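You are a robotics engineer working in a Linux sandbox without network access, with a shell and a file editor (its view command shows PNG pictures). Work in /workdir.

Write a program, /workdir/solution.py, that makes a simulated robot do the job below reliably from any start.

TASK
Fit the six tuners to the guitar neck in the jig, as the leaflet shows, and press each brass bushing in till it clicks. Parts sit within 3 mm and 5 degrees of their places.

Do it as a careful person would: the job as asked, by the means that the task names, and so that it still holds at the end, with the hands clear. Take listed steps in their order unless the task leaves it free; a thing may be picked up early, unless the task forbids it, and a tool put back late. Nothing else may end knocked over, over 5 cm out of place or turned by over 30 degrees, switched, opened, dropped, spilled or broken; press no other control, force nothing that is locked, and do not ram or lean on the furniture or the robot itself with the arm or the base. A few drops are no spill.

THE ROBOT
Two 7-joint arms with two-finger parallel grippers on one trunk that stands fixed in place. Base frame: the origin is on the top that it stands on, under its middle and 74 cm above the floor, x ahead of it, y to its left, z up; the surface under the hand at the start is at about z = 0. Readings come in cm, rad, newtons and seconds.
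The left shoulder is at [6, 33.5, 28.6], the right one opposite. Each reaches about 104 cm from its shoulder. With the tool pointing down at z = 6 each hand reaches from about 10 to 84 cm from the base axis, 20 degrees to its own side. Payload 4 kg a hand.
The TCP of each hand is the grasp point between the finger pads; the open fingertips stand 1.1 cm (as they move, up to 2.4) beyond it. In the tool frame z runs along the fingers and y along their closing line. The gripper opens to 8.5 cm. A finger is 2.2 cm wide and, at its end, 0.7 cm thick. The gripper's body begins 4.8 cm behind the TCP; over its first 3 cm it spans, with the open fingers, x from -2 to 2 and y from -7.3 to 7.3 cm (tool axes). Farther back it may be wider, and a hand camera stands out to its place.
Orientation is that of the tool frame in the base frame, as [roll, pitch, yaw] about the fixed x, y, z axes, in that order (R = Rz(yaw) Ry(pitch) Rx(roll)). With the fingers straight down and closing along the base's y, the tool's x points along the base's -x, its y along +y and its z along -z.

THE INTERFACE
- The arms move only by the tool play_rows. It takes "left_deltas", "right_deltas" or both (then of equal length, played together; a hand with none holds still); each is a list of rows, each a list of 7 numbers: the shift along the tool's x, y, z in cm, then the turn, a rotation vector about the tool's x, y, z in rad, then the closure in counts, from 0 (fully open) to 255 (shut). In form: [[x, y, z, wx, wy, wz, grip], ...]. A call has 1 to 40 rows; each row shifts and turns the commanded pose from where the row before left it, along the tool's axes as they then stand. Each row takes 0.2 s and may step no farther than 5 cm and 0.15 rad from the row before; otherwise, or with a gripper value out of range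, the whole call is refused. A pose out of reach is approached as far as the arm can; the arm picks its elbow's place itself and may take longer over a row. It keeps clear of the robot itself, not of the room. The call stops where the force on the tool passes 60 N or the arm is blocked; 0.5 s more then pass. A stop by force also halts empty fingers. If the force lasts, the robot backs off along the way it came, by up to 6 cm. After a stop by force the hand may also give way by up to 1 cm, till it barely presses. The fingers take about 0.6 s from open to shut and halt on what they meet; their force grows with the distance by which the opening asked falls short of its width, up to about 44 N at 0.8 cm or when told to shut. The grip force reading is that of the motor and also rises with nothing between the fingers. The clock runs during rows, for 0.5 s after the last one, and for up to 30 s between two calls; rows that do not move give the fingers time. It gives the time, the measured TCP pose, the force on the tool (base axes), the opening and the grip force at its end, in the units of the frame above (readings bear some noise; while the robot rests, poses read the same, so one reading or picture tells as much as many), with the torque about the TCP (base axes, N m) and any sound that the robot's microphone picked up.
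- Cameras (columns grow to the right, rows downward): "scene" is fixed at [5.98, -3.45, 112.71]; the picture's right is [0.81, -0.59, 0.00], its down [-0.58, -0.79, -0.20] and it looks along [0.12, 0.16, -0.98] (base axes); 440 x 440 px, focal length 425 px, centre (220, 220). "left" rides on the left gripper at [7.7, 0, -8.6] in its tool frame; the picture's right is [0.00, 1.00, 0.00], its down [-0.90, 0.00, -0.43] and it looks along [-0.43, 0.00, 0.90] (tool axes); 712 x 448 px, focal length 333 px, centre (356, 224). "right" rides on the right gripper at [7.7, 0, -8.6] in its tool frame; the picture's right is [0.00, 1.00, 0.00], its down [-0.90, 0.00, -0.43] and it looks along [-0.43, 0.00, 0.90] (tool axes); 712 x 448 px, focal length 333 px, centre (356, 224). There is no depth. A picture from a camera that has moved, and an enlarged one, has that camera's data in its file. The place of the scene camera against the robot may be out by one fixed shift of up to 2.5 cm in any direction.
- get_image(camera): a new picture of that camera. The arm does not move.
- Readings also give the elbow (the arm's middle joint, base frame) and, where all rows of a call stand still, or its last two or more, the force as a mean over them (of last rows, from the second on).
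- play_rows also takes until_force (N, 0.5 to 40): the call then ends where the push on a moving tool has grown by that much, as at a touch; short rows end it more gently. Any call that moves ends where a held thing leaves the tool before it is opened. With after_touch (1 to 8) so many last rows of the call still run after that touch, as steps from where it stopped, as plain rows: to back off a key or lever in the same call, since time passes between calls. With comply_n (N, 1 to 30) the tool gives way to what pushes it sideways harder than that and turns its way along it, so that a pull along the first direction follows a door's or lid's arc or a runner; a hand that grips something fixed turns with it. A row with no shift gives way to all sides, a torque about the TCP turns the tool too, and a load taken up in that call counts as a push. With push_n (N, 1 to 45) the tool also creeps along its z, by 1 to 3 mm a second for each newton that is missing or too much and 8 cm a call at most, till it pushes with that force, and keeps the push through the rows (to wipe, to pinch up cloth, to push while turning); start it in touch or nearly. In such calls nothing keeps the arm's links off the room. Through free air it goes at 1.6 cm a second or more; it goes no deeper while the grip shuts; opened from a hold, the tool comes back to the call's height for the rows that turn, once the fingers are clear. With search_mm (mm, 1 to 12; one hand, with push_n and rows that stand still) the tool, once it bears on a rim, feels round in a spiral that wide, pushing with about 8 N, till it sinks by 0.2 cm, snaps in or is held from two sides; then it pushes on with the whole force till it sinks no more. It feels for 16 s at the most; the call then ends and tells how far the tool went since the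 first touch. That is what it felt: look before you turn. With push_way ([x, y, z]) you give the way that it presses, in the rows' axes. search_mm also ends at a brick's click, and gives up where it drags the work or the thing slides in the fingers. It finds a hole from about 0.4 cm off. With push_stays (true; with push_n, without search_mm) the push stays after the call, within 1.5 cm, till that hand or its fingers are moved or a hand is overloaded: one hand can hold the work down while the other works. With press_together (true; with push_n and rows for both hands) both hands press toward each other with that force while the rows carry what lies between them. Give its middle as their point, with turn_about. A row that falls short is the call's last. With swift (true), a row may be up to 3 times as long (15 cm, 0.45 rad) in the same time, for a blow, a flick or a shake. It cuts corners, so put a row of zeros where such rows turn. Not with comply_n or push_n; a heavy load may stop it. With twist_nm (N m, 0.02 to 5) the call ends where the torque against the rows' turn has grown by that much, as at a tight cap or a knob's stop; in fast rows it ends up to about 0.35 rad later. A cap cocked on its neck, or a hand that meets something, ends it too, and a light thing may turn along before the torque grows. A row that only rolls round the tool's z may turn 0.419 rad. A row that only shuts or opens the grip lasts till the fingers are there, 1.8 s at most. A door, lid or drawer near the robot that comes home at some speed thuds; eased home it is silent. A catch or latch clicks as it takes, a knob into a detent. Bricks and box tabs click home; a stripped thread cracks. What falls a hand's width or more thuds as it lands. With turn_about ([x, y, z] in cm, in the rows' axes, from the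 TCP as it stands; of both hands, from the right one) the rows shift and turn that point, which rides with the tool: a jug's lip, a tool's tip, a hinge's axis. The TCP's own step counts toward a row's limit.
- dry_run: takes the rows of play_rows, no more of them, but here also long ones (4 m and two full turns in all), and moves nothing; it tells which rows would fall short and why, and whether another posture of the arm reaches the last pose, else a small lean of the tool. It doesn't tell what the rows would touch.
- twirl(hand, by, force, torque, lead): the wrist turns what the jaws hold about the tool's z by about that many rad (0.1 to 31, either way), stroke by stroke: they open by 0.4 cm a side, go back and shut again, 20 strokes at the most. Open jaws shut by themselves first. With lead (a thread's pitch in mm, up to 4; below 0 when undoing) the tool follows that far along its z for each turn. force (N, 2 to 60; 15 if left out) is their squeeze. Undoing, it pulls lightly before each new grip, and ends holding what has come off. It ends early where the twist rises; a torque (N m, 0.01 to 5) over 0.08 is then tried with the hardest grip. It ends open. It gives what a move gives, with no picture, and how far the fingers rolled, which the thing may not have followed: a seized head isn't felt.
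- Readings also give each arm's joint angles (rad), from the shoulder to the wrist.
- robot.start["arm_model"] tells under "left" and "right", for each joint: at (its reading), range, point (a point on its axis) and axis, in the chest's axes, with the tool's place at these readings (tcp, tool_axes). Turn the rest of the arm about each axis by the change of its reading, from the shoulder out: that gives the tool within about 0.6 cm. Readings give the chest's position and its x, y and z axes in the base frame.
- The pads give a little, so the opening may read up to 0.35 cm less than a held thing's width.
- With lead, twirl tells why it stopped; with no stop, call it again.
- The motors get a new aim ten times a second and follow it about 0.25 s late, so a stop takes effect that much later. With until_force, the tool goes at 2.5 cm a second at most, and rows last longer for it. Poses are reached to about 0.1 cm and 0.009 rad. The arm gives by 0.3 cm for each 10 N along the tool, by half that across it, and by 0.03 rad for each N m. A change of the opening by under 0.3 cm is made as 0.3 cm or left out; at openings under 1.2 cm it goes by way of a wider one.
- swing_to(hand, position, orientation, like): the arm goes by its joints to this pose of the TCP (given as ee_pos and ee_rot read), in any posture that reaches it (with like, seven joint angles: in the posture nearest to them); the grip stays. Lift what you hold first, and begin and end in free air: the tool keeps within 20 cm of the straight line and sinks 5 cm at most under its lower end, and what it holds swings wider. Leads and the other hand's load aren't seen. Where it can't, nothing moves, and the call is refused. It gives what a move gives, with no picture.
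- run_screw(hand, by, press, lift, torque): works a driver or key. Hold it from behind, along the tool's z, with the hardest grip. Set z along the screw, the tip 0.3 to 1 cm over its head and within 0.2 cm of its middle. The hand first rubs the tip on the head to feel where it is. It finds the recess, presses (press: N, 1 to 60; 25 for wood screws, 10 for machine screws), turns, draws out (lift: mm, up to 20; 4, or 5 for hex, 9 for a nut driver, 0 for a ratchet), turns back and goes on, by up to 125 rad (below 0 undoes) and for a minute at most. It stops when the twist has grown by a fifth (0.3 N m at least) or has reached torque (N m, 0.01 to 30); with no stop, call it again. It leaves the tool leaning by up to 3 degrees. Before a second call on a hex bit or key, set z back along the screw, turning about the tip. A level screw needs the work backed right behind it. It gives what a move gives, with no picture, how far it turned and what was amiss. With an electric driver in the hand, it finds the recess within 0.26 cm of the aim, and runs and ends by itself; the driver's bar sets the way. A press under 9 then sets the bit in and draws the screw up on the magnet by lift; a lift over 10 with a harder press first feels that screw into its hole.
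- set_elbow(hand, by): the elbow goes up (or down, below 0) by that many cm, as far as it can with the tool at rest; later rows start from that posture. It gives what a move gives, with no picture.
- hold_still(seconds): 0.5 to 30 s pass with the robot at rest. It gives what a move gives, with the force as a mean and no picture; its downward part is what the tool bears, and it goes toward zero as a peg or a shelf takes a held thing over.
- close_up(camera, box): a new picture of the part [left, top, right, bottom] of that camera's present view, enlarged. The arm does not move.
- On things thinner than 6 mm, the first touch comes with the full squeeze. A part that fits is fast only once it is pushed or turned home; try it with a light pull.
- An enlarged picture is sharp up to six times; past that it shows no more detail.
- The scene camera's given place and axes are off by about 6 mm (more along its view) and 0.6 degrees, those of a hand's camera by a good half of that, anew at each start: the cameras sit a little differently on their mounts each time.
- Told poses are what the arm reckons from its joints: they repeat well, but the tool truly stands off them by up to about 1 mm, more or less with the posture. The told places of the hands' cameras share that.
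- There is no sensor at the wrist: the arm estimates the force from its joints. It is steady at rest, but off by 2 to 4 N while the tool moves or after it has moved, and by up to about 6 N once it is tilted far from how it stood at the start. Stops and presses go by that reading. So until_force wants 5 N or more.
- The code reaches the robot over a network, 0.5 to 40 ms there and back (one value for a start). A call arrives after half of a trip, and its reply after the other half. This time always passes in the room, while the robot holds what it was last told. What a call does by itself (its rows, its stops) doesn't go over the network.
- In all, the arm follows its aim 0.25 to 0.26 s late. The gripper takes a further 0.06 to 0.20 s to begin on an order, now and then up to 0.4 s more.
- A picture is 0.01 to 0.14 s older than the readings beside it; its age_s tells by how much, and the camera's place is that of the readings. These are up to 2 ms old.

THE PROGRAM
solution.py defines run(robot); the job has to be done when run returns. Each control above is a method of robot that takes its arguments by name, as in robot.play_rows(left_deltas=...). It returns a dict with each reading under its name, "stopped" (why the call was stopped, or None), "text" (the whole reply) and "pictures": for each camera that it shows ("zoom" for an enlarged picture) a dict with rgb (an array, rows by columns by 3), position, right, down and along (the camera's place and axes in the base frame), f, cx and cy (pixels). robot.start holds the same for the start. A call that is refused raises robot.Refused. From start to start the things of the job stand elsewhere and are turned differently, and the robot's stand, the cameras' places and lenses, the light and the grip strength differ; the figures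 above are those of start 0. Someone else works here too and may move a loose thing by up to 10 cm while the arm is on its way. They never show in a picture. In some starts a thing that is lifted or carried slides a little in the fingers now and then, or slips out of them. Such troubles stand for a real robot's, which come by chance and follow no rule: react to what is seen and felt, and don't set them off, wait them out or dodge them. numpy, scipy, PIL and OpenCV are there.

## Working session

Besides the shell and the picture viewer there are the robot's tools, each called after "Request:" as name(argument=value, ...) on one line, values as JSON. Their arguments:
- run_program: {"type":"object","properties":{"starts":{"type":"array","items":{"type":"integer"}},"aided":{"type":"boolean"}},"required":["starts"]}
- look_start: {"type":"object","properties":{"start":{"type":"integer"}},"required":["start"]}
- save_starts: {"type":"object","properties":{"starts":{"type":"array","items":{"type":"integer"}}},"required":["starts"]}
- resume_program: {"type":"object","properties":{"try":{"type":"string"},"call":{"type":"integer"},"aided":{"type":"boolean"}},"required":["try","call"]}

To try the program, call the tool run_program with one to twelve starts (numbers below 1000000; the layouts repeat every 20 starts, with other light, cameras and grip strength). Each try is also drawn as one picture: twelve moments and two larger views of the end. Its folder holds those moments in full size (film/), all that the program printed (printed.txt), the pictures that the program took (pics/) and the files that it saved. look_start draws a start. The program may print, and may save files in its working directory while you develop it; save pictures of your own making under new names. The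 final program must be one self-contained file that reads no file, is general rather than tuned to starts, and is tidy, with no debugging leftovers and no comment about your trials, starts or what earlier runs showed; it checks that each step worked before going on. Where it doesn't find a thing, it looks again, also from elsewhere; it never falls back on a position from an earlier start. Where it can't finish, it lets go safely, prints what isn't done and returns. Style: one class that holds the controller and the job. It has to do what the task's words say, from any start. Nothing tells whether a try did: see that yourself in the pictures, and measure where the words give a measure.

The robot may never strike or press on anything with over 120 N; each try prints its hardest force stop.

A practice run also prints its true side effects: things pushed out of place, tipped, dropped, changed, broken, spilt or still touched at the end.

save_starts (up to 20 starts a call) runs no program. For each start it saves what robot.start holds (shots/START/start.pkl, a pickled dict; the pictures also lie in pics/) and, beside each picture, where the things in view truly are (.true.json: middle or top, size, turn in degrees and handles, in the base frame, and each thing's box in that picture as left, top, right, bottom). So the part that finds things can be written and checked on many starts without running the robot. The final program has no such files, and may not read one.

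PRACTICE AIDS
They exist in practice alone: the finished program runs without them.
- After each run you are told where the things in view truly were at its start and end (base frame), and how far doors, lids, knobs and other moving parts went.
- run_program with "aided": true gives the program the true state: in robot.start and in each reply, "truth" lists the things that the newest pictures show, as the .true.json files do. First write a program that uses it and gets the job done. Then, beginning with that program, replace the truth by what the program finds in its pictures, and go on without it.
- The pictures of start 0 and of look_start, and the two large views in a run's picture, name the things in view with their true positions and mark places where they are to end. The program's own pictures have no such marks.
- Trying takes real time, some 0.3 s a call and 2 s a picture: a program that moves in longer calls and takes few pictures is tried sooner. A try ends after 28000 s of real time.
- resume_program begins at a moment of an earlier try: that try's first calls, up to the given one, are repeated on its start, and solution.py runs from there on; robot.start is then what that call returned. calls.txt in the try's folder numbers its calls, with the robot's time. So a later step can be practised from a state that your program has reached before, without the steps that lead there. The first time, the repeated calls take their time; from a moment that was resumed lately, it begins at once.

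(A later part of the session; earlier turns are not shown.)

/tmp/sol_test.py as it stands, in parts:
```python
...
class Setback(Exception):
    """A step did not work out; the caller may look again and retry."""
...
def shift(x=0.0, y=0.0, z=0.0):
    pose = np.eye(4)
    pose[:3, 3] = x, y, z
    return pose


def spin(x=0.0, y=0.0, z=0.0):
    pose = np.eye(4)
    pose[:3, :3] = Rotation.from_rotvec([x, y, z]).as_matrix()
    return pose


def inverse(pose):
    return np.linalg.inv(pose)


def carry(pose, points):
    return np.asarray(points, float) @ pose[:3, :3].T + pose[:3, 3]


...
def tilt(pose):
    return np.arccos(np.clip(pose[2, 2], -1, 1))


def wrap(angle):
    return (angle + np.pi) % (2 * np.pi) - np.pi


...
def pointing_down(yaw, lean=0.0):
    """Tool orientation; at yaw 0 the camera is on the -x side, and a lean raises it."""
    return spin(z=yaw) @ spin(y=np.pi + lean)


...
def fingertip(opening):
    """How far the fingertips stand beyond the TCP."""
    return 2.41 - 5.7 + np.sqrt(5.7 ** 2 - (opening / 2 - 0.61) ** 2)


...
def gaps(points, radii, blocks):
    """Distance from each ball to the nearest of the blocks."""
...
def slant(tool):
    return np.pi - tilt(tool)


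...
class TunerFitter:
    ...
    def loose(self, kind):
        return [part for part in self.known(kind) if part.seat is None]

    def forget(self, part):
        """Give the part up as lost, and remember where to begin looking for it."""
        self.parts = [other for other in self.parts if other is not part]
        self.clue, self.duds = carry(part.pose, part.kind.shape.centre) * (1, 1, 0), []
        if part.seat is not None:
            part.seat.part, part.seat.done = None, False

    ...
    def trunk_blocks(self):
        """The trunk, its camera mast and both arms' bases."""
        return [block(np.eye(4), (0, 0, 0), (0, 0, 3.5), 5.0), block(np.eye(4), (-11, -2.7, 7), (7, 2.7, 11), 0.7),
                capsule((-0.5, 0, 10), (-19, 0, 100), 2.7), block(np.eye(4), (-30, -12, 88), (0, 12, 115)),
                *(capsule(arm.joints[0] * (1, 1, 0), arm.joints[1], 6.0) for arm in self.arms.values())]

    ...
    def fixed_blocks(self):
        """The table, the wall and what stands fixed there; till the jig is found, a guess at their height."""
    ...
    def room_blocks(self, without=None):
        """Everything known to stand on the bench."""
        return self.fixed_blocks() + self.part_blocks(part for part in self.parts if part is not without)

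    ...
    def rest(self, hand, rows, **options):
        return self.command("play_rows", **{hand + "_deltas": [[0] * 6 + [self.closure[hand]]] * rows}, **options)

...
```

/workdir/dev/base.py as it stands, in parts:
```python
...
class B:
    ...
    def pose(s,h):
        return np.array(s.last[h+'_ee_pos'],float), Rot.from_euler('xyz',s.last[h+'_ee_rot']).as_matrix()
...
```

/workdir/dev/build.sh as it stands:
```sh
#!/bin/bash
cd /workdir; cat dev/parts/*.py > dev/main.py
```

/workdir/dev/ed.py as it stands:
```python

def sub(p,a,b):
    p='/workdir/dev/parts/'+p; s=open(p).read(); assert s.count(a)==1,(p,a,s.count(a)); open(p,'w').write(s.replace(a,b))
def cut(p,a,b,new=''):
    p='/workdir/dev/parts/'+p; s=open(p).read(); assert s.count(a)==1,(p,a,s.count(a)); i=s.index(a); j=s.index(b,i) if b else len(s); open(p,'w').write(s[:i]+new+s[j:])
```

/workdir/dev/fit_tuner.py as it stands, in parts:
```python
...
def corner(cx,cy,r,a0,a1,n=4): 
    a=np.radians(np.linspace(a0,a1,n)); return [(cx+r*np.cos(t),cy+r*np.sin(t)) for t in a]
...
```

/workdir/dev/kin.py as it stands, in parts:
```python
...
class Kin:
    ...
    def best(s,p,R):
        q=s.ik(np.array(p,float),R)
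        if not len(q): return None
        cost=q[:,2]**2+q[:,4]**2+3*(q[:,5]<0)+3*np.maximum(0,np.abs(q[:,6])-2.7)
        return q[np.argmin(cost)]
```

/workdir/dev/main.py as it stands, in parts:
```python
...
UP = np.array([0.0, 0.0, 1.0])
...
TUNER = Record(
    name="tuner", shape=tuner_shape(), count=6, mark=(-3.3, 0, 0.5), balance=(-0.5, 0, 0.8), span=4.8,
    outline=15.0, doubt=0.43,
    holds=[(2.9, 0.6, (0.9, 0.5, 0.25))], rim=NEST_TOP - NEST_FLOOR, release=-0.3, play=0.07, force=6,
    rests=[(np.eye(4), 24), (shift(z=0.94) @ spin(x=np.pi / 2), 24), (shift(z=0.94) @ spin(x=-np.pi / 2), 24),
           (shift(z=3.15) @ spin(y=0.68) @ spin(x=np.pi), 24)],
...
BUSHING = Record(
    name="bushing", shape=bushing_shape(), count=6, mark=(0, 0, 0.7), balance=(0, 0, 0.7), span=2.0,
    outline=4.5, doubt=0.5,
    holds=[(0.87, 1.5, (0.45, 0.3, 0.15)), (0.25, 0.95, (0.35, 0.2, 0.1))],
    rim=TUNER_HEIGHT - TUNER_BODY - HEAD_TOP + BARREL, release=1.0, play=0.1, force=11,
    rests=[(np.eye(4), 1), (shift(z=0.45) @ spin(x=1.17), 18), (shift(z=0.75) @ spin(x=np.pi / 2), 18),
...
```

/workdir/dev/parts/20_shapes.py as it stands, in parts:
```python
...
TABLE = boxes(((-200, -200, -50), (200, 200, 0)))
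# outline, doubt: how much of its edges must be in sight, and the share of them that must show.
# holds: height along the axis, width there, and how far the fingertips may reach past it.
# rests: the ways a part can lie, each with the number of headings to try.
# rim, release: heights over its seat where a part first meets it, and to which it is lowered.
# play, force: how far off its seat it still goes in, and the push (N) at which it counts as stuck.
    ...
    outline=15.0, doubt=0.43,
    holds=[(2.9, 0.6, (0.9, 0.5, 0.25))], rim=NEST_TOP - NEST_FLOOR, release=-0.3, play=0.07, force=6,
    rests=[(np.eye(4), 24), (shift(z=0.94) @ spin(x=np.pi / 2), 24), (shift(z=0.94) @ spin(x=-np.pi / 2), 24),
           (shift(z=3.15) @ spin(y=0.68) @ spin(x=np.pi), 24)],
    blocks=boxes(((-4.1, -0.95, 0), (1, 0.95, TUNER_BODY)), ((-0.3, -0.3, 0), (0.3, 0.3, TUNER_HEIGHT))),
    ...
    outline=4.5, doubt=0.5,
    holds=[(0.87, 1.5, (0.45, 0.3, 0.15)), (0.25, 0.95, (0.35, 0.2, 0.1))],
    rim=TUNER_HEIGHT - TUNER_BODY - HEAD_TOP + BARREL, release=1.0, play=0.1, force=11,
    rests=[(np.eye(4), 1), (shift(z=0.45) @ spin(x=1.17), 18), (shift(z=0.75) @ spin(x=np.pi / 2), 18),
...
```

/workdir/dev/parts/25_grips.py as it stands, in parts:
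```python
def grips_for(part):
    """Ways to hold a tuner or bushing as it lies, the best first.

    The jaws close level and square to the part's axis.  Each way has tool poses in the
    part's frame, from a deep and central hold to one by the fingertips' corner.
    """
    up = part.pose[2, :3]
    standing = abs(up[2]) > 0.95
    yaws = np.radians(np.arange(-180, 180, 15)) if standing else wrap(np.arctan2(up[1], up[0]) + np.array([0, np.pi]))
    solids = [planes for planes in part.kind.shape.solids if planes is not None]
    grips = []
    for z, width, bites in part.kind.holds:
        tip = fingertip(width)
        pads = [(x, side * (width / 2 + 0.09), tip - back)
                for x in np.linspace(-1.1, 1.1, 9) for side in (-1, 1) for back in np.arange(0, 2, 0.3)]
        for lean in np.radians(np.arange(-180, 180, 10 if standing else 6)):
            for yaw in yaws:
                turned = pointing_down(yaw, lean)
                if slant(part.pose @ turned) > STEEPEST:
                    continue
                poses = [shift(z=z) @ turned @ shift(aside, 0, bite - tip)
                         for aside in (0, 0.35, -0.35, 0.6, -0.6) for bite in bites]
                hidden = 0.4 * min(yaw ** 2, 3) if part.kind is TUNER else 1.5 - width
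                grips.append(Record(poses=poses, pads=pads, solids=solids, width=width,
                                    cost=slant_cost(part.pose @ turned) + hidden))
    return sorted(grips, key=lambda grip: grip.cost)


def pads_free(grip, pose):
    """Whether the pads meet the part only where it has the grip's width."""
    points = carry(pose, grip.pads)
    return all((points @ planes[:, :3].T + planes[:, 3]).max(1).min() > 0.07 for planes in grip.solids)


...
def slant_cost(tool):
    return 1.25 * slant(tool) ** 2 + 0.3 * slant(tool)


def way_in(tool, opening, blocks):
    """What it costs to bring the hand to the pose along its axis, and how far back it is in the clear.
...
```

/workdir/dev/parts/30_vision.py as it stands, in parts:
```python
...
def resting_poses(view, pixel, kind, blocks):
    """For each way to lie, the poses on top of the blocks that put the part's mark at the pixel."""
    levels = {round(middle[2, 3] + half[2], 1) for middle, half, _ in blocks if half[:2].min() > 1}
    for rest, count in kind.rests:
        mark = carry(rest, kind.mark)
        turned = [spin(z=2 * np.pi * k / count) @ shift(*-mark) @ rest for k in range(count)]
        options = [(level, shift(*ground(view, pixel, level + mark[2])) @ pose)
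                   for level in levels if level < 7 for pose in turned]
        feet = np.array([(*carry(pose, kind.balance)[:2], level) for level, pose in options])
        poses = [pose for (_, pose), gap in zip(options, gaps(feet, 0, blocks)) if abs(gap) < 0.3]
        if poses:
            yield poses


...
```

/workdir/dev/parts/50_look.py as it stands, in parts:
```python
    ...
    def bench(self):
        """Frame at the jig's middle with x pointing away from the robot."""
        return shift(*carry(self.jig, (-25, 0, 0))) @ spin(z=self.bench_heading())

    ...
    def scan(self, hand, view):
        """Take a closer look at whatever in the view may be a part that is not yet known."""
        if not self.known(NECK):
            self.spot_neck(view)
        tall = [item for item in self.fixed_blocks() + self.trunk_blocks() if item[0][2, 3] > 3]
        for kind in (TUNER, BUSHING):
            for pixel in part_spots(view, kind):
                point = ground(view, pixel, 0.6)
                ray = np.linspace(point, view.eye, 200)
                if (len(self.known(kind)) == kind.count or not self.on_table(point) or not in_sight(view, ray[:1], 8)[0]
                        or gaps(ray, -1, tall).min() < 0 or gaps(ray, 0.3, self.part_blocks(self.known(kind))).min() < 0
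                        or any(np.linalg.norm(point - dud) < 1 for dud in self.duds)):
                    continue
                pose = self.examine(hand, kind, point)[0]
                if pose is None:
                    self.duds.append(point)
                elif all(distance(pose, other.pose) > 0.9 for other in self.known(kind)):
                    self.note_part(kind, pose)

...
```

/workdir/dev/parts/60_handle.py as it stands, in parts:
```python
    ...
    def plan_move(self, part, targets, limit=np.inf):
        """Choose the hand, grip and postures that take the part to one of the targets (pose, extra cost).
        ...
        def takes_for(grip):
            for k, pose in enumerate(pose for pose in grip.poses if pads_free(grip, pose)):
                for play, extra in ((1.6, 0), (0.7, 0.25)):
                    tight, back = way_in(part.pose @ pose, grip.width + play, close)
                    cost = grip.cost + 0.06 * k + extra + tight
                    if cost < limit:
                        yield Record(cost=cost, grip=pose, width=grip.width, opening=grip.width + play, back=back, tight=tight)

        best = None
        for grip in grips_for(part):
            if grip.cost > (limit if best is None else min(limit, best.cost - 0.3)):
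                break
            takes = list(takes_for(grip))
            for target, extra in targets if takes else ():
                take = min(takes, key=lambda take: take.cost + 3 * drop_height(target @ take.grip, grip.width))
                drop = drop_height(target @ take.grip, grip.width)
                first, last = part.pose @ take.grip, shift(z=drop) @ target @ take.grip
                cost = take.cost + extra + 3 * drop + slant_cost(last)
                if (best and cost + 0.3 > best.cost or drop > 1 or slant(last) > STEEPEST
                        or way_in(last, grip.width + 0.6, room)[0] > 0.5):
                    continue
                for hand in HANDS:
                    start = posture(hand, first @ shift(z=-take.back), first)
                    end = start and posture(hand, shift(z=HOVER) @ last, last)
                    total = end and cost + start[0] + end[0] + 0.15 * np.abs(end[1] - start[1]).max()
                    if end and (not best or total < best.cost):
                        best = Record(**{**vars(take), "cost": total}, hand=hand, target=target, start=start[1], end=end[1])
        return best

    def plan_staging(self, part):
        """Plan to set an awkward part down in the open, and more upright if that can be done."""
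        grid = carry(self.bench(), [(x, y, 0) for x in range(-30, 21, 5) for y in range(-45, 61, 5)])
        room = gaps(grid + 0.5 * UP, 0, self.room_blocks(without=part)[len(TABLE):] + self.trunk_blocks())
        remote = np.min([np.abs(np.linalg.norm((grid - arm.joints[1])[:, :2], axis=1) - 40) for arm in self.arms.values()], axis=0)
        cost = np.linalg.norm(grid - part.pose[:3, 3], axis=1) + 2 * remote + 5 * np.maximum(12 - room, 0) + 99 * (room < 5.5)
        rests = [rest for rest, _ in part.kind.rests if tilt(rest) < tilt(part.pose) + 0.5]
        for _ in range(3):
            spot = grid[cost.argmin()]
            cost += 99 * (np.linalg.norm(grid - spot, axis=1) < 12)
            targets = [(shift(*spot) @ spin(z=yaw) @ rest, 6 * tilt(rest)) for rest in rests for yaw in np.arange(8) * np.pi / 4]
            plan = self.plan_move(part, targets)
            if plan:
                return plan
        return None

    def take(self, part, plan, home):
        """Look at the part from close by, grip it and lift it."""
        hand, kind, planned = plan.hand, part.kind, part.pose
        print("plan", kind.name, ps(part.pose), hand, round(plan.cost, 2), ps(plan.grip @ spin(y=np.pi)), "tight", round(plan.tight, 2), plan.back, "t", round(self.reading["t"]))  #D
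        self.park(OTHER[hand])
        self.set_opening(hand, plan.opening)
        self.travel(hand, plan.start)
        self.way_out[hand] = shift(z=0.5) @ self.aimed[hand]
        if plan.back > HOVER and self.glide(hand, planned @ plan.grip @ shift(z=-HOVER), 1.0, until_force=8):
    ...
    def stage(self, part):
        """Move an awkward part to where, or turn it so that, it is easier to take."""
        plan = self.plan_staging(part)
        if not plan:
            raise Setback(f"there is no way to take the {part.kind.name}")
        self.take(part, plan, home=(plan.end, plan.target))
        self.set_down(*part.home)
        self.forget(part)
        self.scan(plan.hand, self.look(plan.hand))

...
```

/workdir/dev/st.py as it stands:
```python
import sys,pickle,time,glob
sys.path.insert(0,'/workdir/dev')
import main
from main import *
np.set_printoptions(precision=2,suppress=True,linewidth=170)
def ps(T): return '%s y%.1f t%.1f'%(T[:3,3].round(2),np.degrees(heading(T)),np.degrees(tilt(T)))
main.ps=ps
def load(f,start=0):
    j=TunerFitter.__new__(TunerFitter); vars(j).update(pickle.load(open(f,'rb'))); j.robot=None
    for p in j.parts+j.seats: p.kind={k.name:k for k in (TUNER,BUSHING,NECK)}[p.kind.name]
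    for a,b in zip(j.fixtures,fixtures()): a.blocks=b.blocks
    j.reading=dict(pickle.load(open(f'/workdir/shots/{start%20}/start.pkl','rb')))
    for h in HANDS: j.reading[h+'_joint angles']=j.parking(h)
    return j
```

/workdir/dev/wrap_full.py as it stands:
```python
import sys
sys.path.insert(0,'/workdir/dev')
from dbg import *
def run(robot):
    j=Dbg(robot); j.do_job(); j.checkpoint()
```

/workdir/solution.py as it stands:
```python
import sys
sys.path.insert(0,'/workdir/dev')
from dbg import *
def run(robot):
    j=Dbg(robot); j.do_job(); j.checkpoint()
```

View /tmp/a.png

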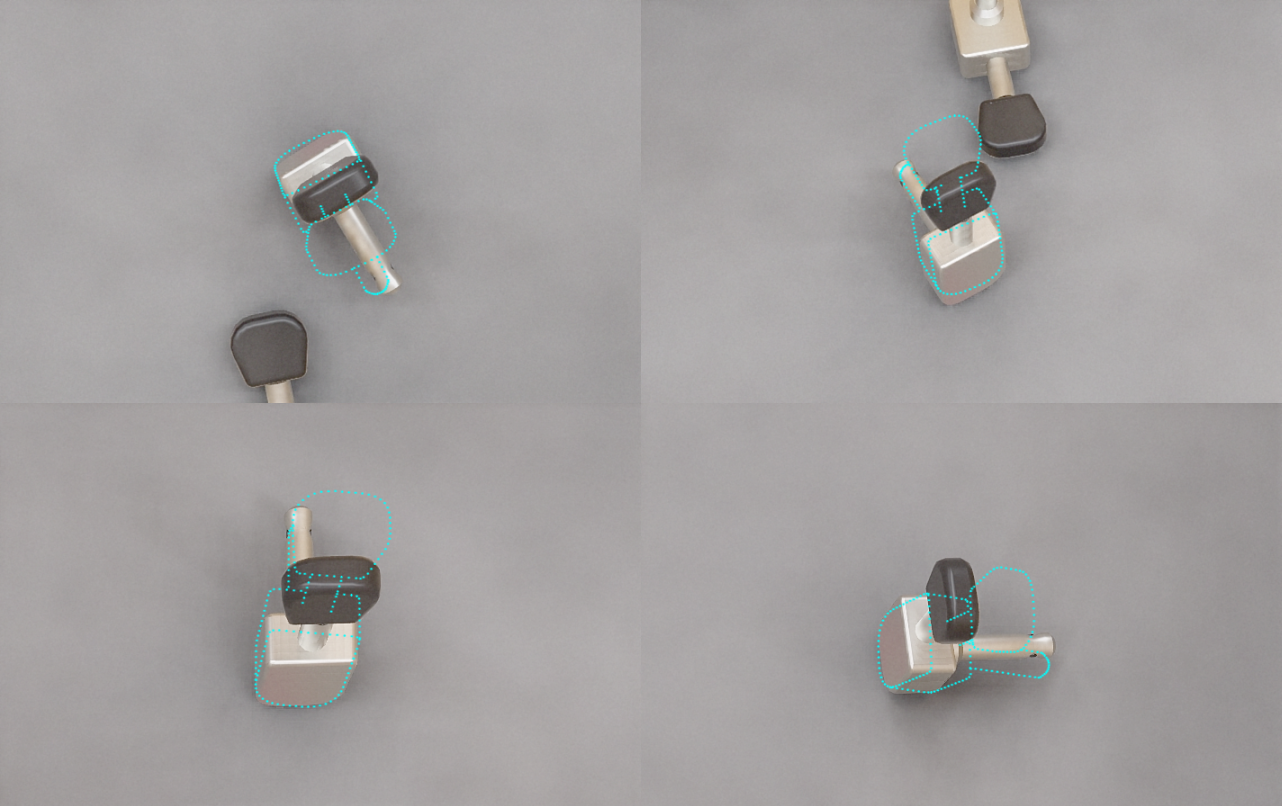

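```bash
cd /workdir; cat > /tmp/e.py <<'E'
from ed import *
sub('20_shapes.py','''           (shift(z=3.15) @ spin(y=0.68) @ spin(x=np.pi), 24)],''','''           (shift(z=0.96) @ spin(y=np.pi / 2), 24), (shift(z=3.12) @ spin(y=-0.66) @ spin(x=np.pi), 24)],''')
cut('60_handle.py','    def plan_staging','    def take(','''    def open_spots(self, part):
        """A few places on the table with room all round for a slanted hand, the handiest first."""
        grid = carry(self.bench(), [(x, y, 0) for x in range(-30, 21, 3) for y in range(-45, 61, 3)])
        blocks = self.room_blocks(without=part)[len(TABLE):] + self.trunk_blocks()
        room, headroom = (gaps(grid + z * UP, 0, blocks) for z in (0.5, 16))
        spans = np.array([np.linalg.norm((grid - arm.joints[1])[:, :2], axis=1) for arm in self.arms.values()])
        cost = (0.25 * np.linalg.norm(grid - part.pose[:3, 3], axis=1) + np.maximum(np.abs(spans - 44) - 8, 0).min(0)
                + 2 * np.maximum(10 - room, 0) + np.maximum(22 - headroom, 0) + 99 * (room < 5.5))
        for _ in range(5):
            spot = grid[cost.argmin()]
            cost += 999 * (np.linalg.norm(grid - spot, axis=1) < 12)
            yield spot

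    def plan_staging(self, part):
        """Plan to set an awkward part down in the open: more upright if that can be done, else just elsewhere."""
        spots, lean = list(self.open_spots(part)), tilt(part.pose)
        better = [rest for rest, _ in part.kind.rests if tilt(rest) < lean - 0.6]
        alike = [rest for rest, _ in part.kind.rests if abs(tilt(rest) - lean) <= 0.6]
        options = [(spot, better) for spot in spots if better]
        options += [(spot, alike) for spot in spots if np.linalg.norm(spot - part.pose[:3, 3]) > 8]
        for spot, rests in options:
            targets = [(shift(*spot) @ spin(z=k * np.pi / 4) @ rest, 2 * tilt(rest)) for rest in rests for k in range(8)]
            plan = self.plan_move(part, targets)
            if plan:
                return plan
        return None

''')
sub('60_handle.py','''        if not plan:
            raise Setback(f"there is no way to take the {part.kind.name}")
''','''        if not plan:
            self.forget(part)
            raise Setback(f"there is no way to take the {part.kind.name}")
''')
sub('50_look.py','''[item for item in self.fixed_blocks() + self.trunk_blocks() if item[0][2, 3] > 3]''','''[item for item in self.fixed_blocks() if item[0][2, 3] > 3] + self.trunk_blocks()''')
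E
dev/pd /tmp/e.py; sh dev/build.sh; ls runs/031_start0/*.state | tr '\n' ' '; grep -n -E "^plan|Setback|set down" runs/031_start0/log.txt | tail -32
```

```text
runs/031_start0/t0126.state runs/031_start0/t0170.state runs/031_start0/t0220.state runs/031_start0/t0260.state runs/031_start0/t0300.state runs/031_start0/t0335.state runs/031_start0/t0375.state runs/031_start0/t0409.state runs/031_start0/t0466.state runs/031_start0/t0494.state runs/031_start0/t0544.state runs/031_start0/t0581.state runs/031_start0/t0615.state runs/031_start0/t0655.state runs/031_start0/t0689.state runs/031_start0/t0726.state runs/031_start0/t0762.state runs/031_start0/t0766.state runs/031_start0/t0799.state runs/031_start0/t0822.state runs/031_start0/t0826.state runs/031_start0/t0878.state runs/031_start0/t0916.state runs/031_start0/t0953.state runs/031_start0/t0990.state runs/031_start0/t1027.state runs/031_start0/t1065.state runs/031_start0/t1102.state runs/031_start0/t1138.state runs/031_start0/t1172.state runs/031_start0/t1208.state runs/031_start0/t1244.state runs/031_start0/t1280.state runs/031_start0/t1316.state runs/031_start0/t1350.state runs/031_start0/t1392.state 266:plan bushing [14.54 -8.18  1.1 ] y0.0 t179.9 left 19.05 [ 0.    0.   -1.39] y0.0 t180.0 tight 0.0 6.0 t 800
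268:Setback: the bushing is not where it was.
273:plan bushing [12.55  1.35  1.1 ] y-0.0 t179.9 right 20.26 [ 0.27 -0.27 -1.92] y135.0 t170.0 tight 0.0 6.0 t 826
277:  set down [12.16  5.89  1.07] y-0.0 t179.9
280:plan bushing [12.17  5.89  1.1 ] y-0.0 t180.0 right 19.12 [ 0.    0.   -1.39] y105.0 t180.0 tight 0.0 6.0 t 879
284:  set down [12.13  5.96  1.12] y-0.0 t179.8
287:plan bushing [12.07  5.98  1.1 ] y-0.0 t180.0 right 19.1 [ 0.    0.   -1.39] y90.0 t180.0 tight 0.0 6.0 t 916
291:  set down [12.15  5.91  1.11] y-0.0 t179.9
294:plan bushing [12.08  5.92  1.1 ] y-0.0 t180.0 right 19.09 [ 0.    0.   -1.39] y105.0 t180.0 tight 0.0 6.0 t 953
298:  set down [12.16  5.93  1.11] y-0.0 t179.9
301:plan bushing [12.08  5.91  1.1 ] y-0.0 t180.0 right 19.05 [ 0.    0.   -1.39] y105.0 t180.0 tight 0.0 6.0 t 990
305:  set down [12.15  5.93  1.09] y-0.0 t179.8
308:plan bushing [12.12  5.92  1.1 ] y0.0 t180.0 right 19.05 [ 0.    0.   -1.39] y105.0 t180.0 tight 0.0 6.0 t 1028
312:  set down [12.18  5.96  1.08] y0.0 t179.9
315:plan bushing [12.18  6.05  1.1 ] y-0.0 t180.0 right 19.11 [ 0.    0.   -1.39] y90.0 t180.0 tight 0.0 6.0 t 1065
319:  set down [12.19  5.91  1.09] y-0.0 t179.9
322:plan bushing [12.1   5.93  1.1 ] y-0.0 t180.0 right 19.09 [ 0.    0.   -1.39] y105.0 t180.0 tight 0.0 6.0 t 1102
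326:  set down [12.13  5.94  1.12] y-0.0 t179.9
329:plan bushing [12.1   5.88  1.1 ] y0.0 t180.0 right 19.04 [ 0.    0.   -1.39] y105.0 t180.0 tight 0.0 6.0 t 1138
333:  set down [12.13  5.93  1.11] y0.0 t179.9
336:plan bushing [12.09  5.93  1.1 ] y-0.0 t180.0 right 19.05 [ 0.    0.   -1.39] y105.0 t180.0 tight 0.0 6.0 t 1173
340:  set down [12.15  5.96  1.08] y0.0 t179.9
343:plan bushing [12.15  6.02  1.1 ] y-0.0 t180.0 right 19.1 [ 0.    0.   -1.39] y90.0 t180.0 tight 0.0 6.0 t 1208
347:  set down [12.15  5.94  1.11] y-0.0 t179.9
350:plan bushing [12.1   5.94  1.1 ] y-0.0 t180.0 right 19.09 [ 0.    0.   -1.39] y105.0 t180.0 tight 0.0 6.0 t 1244
354:  set down [12.15  5.93  1.1 ] y-0.0 t179.9
357:plan bushing [12.09  5.95  1.1 ] y-0.0 t180.0 right 19.1 [ 0.    0.   -1.39] y90.0 t180.0 tight 0.0 6.0 t 1280
361:  set down [12.14  5.9   1.1 ] y-0.0 t179.9
364:plan bushing [12.07  5.87  1.1 ] y0.0 t180.0 right 19.09 [ 0.    0.   -1.39] y105.0 t180.0 tight 0.0 6.0 t 1316
368:  set down [12.16  5.9   1.08] y0.0 t179.9
371:plan bushing [12.12  5.92  1.1 ] y-0.0 t180.0 right 19.05 [ 0.    0.   -1.39] y105.0 t180.0 tight 0.0 6.0 t 1350
375:  set down [12.13  5.96  1.1 ] y0.0 t179.9
```

```bash
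cd /workdir; cat > dev/chain.py <<'E'
"""offline: drop a part at random places/rests and follow the staging chain"""
from st import *
f,start,kindname,n,seed=sys.argv[1],int(sys.argv[2]),sys.argv[3],int(sys.argv[4]),int(sys.argv[5])
j=load(f,start); kind={'t':TUNER,'b':BUSHING}[kindname]
seat=next(s for s in j.seats if s.kind is kind and not s.done); part=j.loose(kind)[0]; goal=j.jig@seat.pose
rng=np.random.default_rng(seed); B=j.bench()
for i in range(n):
    ri=i%len(kind.rests)
    while True:
        pose=B@shift(rng.uniform(-25,20),rng.uniform(-20,45))@spin(z=rng.uniform(0,7))@kind.rests[ri][0]
        if gaps(carry(pose,kind.balls[:,:3]),kind.balls[:,3],j.room_blocks(without=part)[1:]+j.trunk_blocks()).min()>0: break
    part.pose=pose; out=[]; t=time.time(); p0=carry(inverse(B),pose[:3,3])[:2].round(1)
    for a in range(1,6):
        targets = [goal] if kind is TUNER else [goal @ shift(z=kind.release) @ spin(z=k * np.pi / 6) for k in range(12)]
        plan = tilt(part.pose) < 0.6 and j.plan_move(part, [(x, 0) for x in targets], 0.6 + 0.07 * a)
        if plan: out.append('OK'); break
        plan=j.plan_staging(part)
        if not plan: out.append('NONE'); break
        out.append('%s %s t%.0f c%.1f sl%.0f/%.0f'%(plan.hand[0],carry(inverse(B),plan.target[:3,3])[:2].round(0),np.degrees(tilt(plan.target)),plan.cost,np.degrees(slant(part.pose@plan.grip)),np.degrees(slant(plan.target@plan.grip)))); part.pose=plan.target
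    print(ri,p0,' -> '.join(out),'%.0fs'%(time.time()-t),flush=True)
E
(timeout 550 dev/pd dev/chain.py runs/031_start0/t0878.state 0 b 20 0 > /tmp/c1.txt 2>&1 &  timeout 550 dev/pd dev/chain.py runs/031_start0/t0220.state 0 t 20 0 > /tmp/c2.txt 2>&1; wait); cat /tmp/c1.txt /tmp/c2.txt
```

```text
0 [17.1 33. ] OK 6s
1 [ 13.6 -17.8] l [15. -9.] t0 c3.2 sl31/36 -> OK 11s
2 [-17.1  36.1] l [-0. 60.] t90 c6.5 sl42/42 -> l [ 6. 48.] t67 c3.3 sl0/23 -> r [-0. 60.] t0 c3.8 sl25/42 -> OK 24s
3 [-19.4  23.6] l [-0. 60.] t180 c8.6 sl30/30 -> l [ 6. 48.] t180 c6.8 sl0/0 -> l [-0. 60.] t180 c6.8 sl0/0 -> l [ 6. 48.] t180 c6.8 sl0/0 -> l [-0. 60.] t180 c6.8 sl0/0 417s
0 [19.1 24.6] OK 6s
1 [6.  5.3] l [15.  6.] t0 c2.4 sl31/36 -> OK 11s
2 [ 7.5 14.1] l [15. 15.] t0 c4.0 sl36/54 -> OK 8s
3 [-3.1 37.8] l [-0. 60.] t90 c14.1 sl30/60 -> r [-0. 60.] t0 c5.5 sl42/48 -> OK 21s
0 [15.1 -5.2] OK 9s
1 [-14.2  37. ] l [-0. 60.] t0 c2.9 sl37/30 -> OK 5s
2 [10.8 -5. ] r [15. -3.] t0 c6.0 sl42/48 -> OK 10s
0 [17.1 33. ] OK 2s
1 [-17.1  36.1] NONE 9s
2 [-19.4  23.6] l [-21.  21.] t0 c5.0 sl42/48 -> OK 3s
3 [19.1 24.6] l [-3. 60.] t0 c3.5 sl42/48 -> OK 3s
4 [-3.1 37.8] l [-6. 60.] t142 c5.9 sl10/10 -> l [-18.  60.] t142 c5.8 sl10/10 -> l [-9. 60.] t142 c5.8 sl10/10 -> l [ 3. 60.] t142 c5.6 sl4/4 -> l [-15.  60.] t142 c5.6 sl4/4 15s
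0 [-14.2  37. ] OK 2s
1 [-16.   41.2] l [-9. 60.] t0 c4.5 sl36/54 -> OK 3s
2 [-20.3  20.9] l [-9. 60.] t90 c6.1 sl30/30 -> l [ 3. 60.] t90 c4.9 sl6/6 -> l [-15.  60.] t90 c5.1 sl12/12 -> l [ 3. 60.] t90 c5.1 sl12/12 -> r [-3. 60.] t0 c4.8 sl42/48 19s
3 [-5.2 42. ] l [-6. 60.] t90 c4.4 sl18/18 -> l [-18.  60.] t90 c4.2 sl18/18 -> l [-9. 60.] t90 c4.2 sl18/18 -> r [-9. 60.] t0 c4.3 sl42/48 -> OK 16s
4 [-6.3 27.7] NONE 7s
0 [ 16.9 -12.5] OK 1s
1 [16.7 42.9] l [-3. 60.] t0 c10.4 sl60/30 -> OK 3s
2 [13.9 43.8] l [-3. 60.] t0 c4.8 sl36/54 -> OK 3s
3 [-18.3  43.2] l [-9. 60.] t0 c3.7 sl42/48 -> OK 3s
4 [11.1 40. ] l [-3. 60.] t142 c5.6 sl2/2 -> l [-15.  60.] t142 c6.3 sl4/4 -> l [ 3. 60.] t142 c5.6 sl4/4 -> l [-15.  60.] t142 c5.6 sl4/4 -> l [ 3. 60.] t142 c5.6 sl4/4 14s
0 [-23.2  27.6] OK 2s
1 [-23.7  26.7] l [-21.  21.] t0 c5.8 sl42/48 -> OK 3s
2 [18.2  4. ] r [-24.  18.] t90 c4.9 sl0/0 -> r [-24.  18.] t0 c4.6 sl48/42 -> OK 11s
3 [ 1.7 35.1] l [-3. 60.] t0 c3.7 sl36/54 -> OK 3s
4 [-6.7 39.1] l [-6. 60.] t142 c6.0 sl16/16 -> l [-18.  60.] t142 c5.8 sl10/10 -> l [-9. 60.] t142 c5.8 sl10/10 -> l [ 3. 60.] t142 c5.6 sl4/4 -> l [-15.  60.] t142 c5.6 sl4/4 15s
```

```bash
cd /workdir; cp -r dev/parts dev/parts_old3; cat > /tmp/e.py <<'E'
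from ed import *
cut('25_grips.py','def grips_for','def pads_free','''def grips_for(part):
    """Ways to hold a tuner or bushing as it lies, the best first.

    The jaws close level.  Each way has tool poses in the part's frame, from a deep and
    central hold to one by the fingertips' corner.  A bushing is round, so it may be put
    down with whatever roll suits the grip.
    """
    solids = [planes for planes in part.kind.shape.solids if planes is not None]
    grips = []
    for hold in part.kind.holds:
        up, tip = (part.pose @ hold.frame)[2, :3], fingertip(hold.width)
        standing = hold.round and abs(up[2]) > 0.95
        if standing:
            yaws = np.radians(np.arange(-180, 180, 15))
        elif hold.round:
            yaws = wrap(np.arctan2(up[1], up[0]) + np.array([0, np.pi]))
        else:
            yaws = (0, np.pi) if abs(up[1]) < 0.45 else ()
        pads = [(x, side * (hold.width / 2 + 0.09), tip - back)
                for x in np.linspace(-1.1, 1.1, 9) for side in (-1, 1) for back in np.arange(0, 3.7, 0.3)]
        for yaw, lean in product(yaws, np.radians(np.arange(-180, 180, 6))):
            turned = hold.frame @ pointing_down(yaw, lean)
            if slant(part.pose @ turned) < STEEPEST:
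                poses = [turned @ shift(aside, 0, bite - tip) for aside in (0, 0.35, -0.35, 0.6, -0.6) for bite in hold.bites]
                hidden = 0.4 * min(yaw ** 2, 3) if part.kind is TUNER else 0
                roll = spin(z=np.copysign(np.pi / 2, lean) - yaw) if part.kind is BUSHING else np.eye(4)
                grips.append(Record(poses=poses, pads=pads, solids=solids, width=hold.width, roll=roll,
                                    cost=slant_cost(part.pose @ turned) + hidden + hold.cost))
    return sorted(grips, key=lambda grip: grip.cost)


''')
sub('20_shapes.py','''# holds: height along the axis, width there, and how far the fingertips may reach past it.
# rests: the ways a part can lie, each with the number of headings to try.
''','''# holds: where the jaws close (along the frame's y, or any way round its z), and how far their tips may reach past it.
# rests: the ways a part can lie, each with the number of headings to try; from one with none it topples upright.
''')
sub('20_shapes.py','''    holds=[(2.9, 0.6, (0.9, 0.5, 0.25))], rim=''','''    holds=[Record(frame=shift(z=2.9), round=True, width=0.6, bites=(0.9, 0.5, 0.25), cost=0.0),
           Record(frame=shift(-0.3, 0, 0.5), round=False, width=1.86, bites=(0.9, 0.35, 0.1), cost=2.0),
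           Record(frame=shift(-3.4, 0, 0.51) @ spin(x=np.pi / 2), round=False, width=0.6, bites=(0.7, 0.3), cost=2.5)],
    rim=''')
sub('20_shapes.py','''    holds=[(0.87, 1.5, (0.45, 0.3, 0.15)), (0.25, 0.95, (0.35, 0.2, 0.1))],
''','''    holds=[Record(frame=shift(z=0.87), round=True, width=1.5, bites=(0.45, 0.3, 0.15), cost=0.0),
           Record(frame=shift(z=0.25), round=True, width=0.95, bites=(0.35, 0.2, 0.1), cost=0.55)],
''')
sub('20_shapes.py','''(shift(z=3.12) @ spin(y=-0.66) @ spin(x=np.pi), 24)],''','''(shift(z=3.12) @ spin(y=-0.66) @ spin(x=np.pi), 24),
           (shift(z=3.45) @ spin(y=-1.05), 0)],''')
sub('60_handle.py','''            takes = list(takes_for(grip))
            for target, extra in targets if takes else ():
''','''            aims = [(target @ grip.roll, extra) for target, extra in targets
                    if slant(target @ grip.roll @ grip.poses[0]) < STEEPEST]
            takes = list(takes_for(grip)) if aims else []
            for target, extra in aims if takes else ():
''')
sub('60_handle.py','''                if (best and cost + 0.3 > best.cost or drop > 1 or slant(last) > STEEPEST
                        or way_in(last, grip.width + 0.6, room)[0] > 0.5):
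''','''                if best and cost + 0.3 > best.cost or drop > 1 or way_in(last, grip.width + 0.6, room)[0] > 0.5:
''')
cut('60_handle.py','    def plan_staging','    def take(','''    def plan_staging(self, part):
        """Plan to set an awkward part down in the open: more upright, or else where it can be righted next."""
        def targets(spot, rests):
            return [(shift(*spot) @ spin(z=k * np.pi / 4) @ rest, 2 * tilt(rest)) for rest in rests for k in range(8)]

        spots, rests = list(self.open_spots(part)), [rest for rest, _ in part.kind.rests]
        alike = max(rests, key=lambda rest: rest[2, :3] @ part.pose[2, :3])
        better = [rest for rest in rests if tilt(rest) < tilt(alike) - 0.6]
        for spot in spots if better else ():
            plan = self.plan_move(part, targets(spot, better))
            if plan:
                return plan
        for spot in spots:
            options = targets(spot, [alike]) if np.linalg.norm(spot - part.pose[:3, 3]) > 8 or better else []
            while plan := options and self.plan_move(part, options):
                if not better or self.plan_move(part, targets(spot, better), pose=plan.target):
                    return plan
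                options = [option for option in options if part.kind is TUNER and option[0] is not plan.choice]
        return None

''')
E
dev/pd /tmp/e.py; python3 --version; grep -n "part.pose" dev/parts/60_handle.py | head -12
```

```text
Python 3.13.15
11:        close = nearby(room, part.pose[:3, 3], 45)
23:                    tight, back = way_in(part.pose @ pose, grip.width + play, close)
38:                first, last = part.pose @ take.grip, shift(z=drop) @ target @ take.grip
56:        cost = (0.25 * np.linalg.norm(grid - part.pose[:3, 3], axis=1) + np.maximum(np.abs(spans - 44) - 8, 0).min(0)
69:        alike = max(rests, key=lambda rest: rest[2, :3] @ part.pose[2, :3])
76:            options = targets(spot, [alike]) if np.linalg.norm(spot - part.pose[:3, 3]) > 8 or better else []
85:        hand, kind, planned = plan.hand, part.kind, part.pose
86:        print("plan", kind.name, ps(part.pose), hand, round(plan.cost, 2), ps(plan.grip @ spin(y=np.pi)), "tight", round(plan.tight, 2), plan.back, "t", round(self.reading["t"]))  #D
97:        part.pose = rolled_like(pose, planned) if kind is BUSHING else pose
98:        if (distance(part.pose, planned) > 1.5 or np.linalg.norm(turn_between(planned, part.pose)) > 0.3
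99:                or way_in(part.pose @ plan.grip, plan.opening, self.room_blocks(without=part))[0] > plan.tight + 2):
101:        stopped = self.glide(hand, part.pose @ plan.grip @ shift(z=-2.5), 1.0, until_force=8)
```

```bash
cd /workdir; cat > /tmp/e.py <<'E'
from ed import *
cut('60_handle.py','    def plan_staging','    def take(','''    def plan_staging(self, part):
        """Plan to set an awkward part down in the open: more upright, or else so that it can be righted next."""
        def targets(spot, rests):
            return [(shift(*spot) @ spin(z=k * np.pi / 4) @ rest, 2 * tilt(rest)) for rest in rests for k in range(8)]

        def righting(part, spot):
            return self.plan_move(part, targets(spot, better))

        spots, rests = list(self.open_spots(part)), [rest for rest, _ in part.kind.rests]
        alike = max(rests, key=lambda rest: rest[2, :3] @ part.pose[2, :3] - abs(tilt(rest) - tilt(part.pose)))
        better = [rest for rest in rests if tilt(rest) < tilt(alike) - 0.6]
        for spot in spots if better else ():
            if plan := righting(part, spot):
                return plan
        for spot in spots:
            if np.linalg.norm(spot - part.pose[:3, 3]) > 8 and self.plan_move(part, targets(spot, [alike])):
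                handy = [(pose, cost) for pose, cost in targets(spot, [alike])
                         if not better or righting(Record(kind=part.kind, pose=pose), spot)]
                if plan := self.plan_move(part, handy):
                    return plan
        return None

''')
sub('30_vision.py','''        mark = carry(rest, kind.mark)
        turned''','''        if not count:
            continue
        mark = carry(rest, kind.mark)
        turned''')
E
dev/pd /tmp/e.py; sh dev/build.sh; sed -i 's/ri=i%len(kind.rests)/ri=i%min(5,len(kind.rests))/; s/part.pose=plan.target$/part.pose=plan.target\n        if kind is TUNER and 1<tilt(part.pose)<1.1: part.pose=levelled(part.pose)/' dev/chain.py
(timeout 550 dev/pd dev/chain.py runs/031_start0/t0878.state 0 b 20 0 > /tmp/c1.txt 2>&1 &  timeout 550 dev/pd dev/chain.py runs/031_start0/t0220.state 0 t 25 0 > /tmp/c2.txt 2>&1; wait); cat /tmp/c1.txt /tmp/c2.txt
```

```text
0 [17.1 33. ] OK 10s
1 [ 13.6 -17.8] l [15. -9.] t0 c3.2 sl31/36 -> OK 15s
2 [-17.1  36.1] l [-0. 60.] t90 c6.5 sl42/42 -> l [-0. 60.] t0 c7.9 sl60/30 -> OK 19s
3 [-19.4  23.6] r [-21.  21.] t90 c9.3 sl30/60 -> r [-21.  21.] t0 c4.9 sl48/42 -> OK 26s
0 [19.1 24.6] OK 7s
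1 [6.  5.3] l [15.  6.] t0 c2.4 sl31/36 -> OK 14s
2 [ 7.5 14.1] l [15. 15.] t0 c4.0 sl36/54 -> OK 13s
3 [-3.1 37.8] l [-0. 60.] t90 c8.6 sl30/60 -> r [-0. 60.] t0 c5.5 sl42/48 -> OK 21s
0 [15.1 -5.2] OK 15s
1 [-14.2  37. ] l [-0. 60.] t0 c2.9 sl37/30 -> OK 8s
2 [10.8 -5. ] r [15. -3.] t0 c6.0 sl42/48 -> OK 13s
3 [-6.8 -7.1] r [15. -3.] t90 c10.5 sl36/54 -> r [15. -3.] t0 c5.1 sl60/30 -> OK 29s
0 [-16.   41.2] OK 11s
1 [-20.3  20.9] l [-21.  21.] t0 c3.4 sl31/36 -> OK 16s
2 [-5.2 42. ] l [-0. 60.] t0 c4.8 sl54/36 -> OK 8s
3 [-5.9 20.3] NONE 221s
0 [17.7  9.9] OK 13s
1 [-6.3 27.7] r [-0. 60.] t0 c4.3 sl13/54 -> OK 8s
2 [ 16.9 -12.5] l [15. -9.] t0 c7.3 sl42/48 -> OK 17s
3 [16.7 42.9] l [-0. 60.] t90 c9.0 sl30/60 -> r [-0. 60.] t0 c5.5 sl42/48 -> OK 21s
0 [17.1 33. ] OK 3s
1 [-17.1  36.1] l [-9. 60.] t90 c9.0 sl30/30 -> l [-9. 60.] t0 c4.6 sl36/54 -> OK 15s
2 [-19.4  23.6] l [-21.  21.] t0 c5.0 sl42/48 -> OK 3s
3 [19.1 24.6] l [-3. 60.] t0 c3.5 sl42/48 -> OK 4s
4 [-3.1 37.8] l [-6. 60.] t60 c5.4 sl28/54 -> OK 4s
0 [-14.2  37. ] OK 3s
1 [-16.   41.2] l [-9. 60.] t0 c4.5 sl36/54 -> OK 4s
2 [-20.3  20.9] l [-9. 60.] t90 c6.2 sl30/30 -> r [-9. 60.] t0 c5.3 sl42/48 -> OK 15s
3 [-5.2 42. ] l [-6. 60.] t90 c4.4 sl18/18 -> r [-6. 60.] t0 c3.9 sl42/48 -> OK 19s
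4 [-6.3 27.7] l [-21.  21.] t60 c9.0 sl28/54 -> OK 3s
0 [ 16.9 -12.5] OK 2s
1 [16.7 42.9] l [-3. 60.] t0 c10.4 sl60/30 -> OK 4s
2 [13.9 43.8] l [-3. 60.] t0 c4.8 sl36/54 -> OK 4s
3 [-18.3  43.2] l [-9. 60.] t0 c3.7 sl42/48 -> OK 4s
4 [11.1 40. ] l [-3. 60.] t60 c5.9 sl28/54 -> OK 4s
0 [-23.2  27.6] OK 3s
1 [-23.7  26.7] l [-21.  21.] t0 c5.8 sl42/48 -> OK 5s
2 [18.2  4. ] r [-24.  18.] t90 c4.9 sl0/0 -> r [-24.  18.] t0 c4.6 sl48/42 -> OK 18s
3 [ 1.7 35.1] l [-3. 60.] t0 c3.7 sl36/54 -> OK 5s
4 [-6.7 39.1] l [-6. 60.] t60 c5.4 sl28/54 -> OK 4s
0 [-3.  43.5] OK 4s
1 [19.8  0.5] l [-24. -12.] t90 c5.3 sl12/12 -> r [-24. -12.] t0 c5.9 sl60/30 -> OK 17s
2 [14.6 32.8] l [-3. 60.] t90 c5.9 sl12/12 -> l [-3. 60.] t0 c4.6 sl42/48 -> OK 16s
3 [18.1 40.2] l [-3. 60.] t90 c7.7 sl30/30 -> r [-3. 60.] t0 c3.7 sl42/48 -> OK 22s
4 [-7.2 39.2] l [-6. 60.] t142 c9.4 sl20/20 -> r [-6. 60.] t60 c8.0 sl40/42 -> OK 22s
```

```bash
cd /workdir; cp dev/wrap_full.py solution.py
```

```text
(no output)
```

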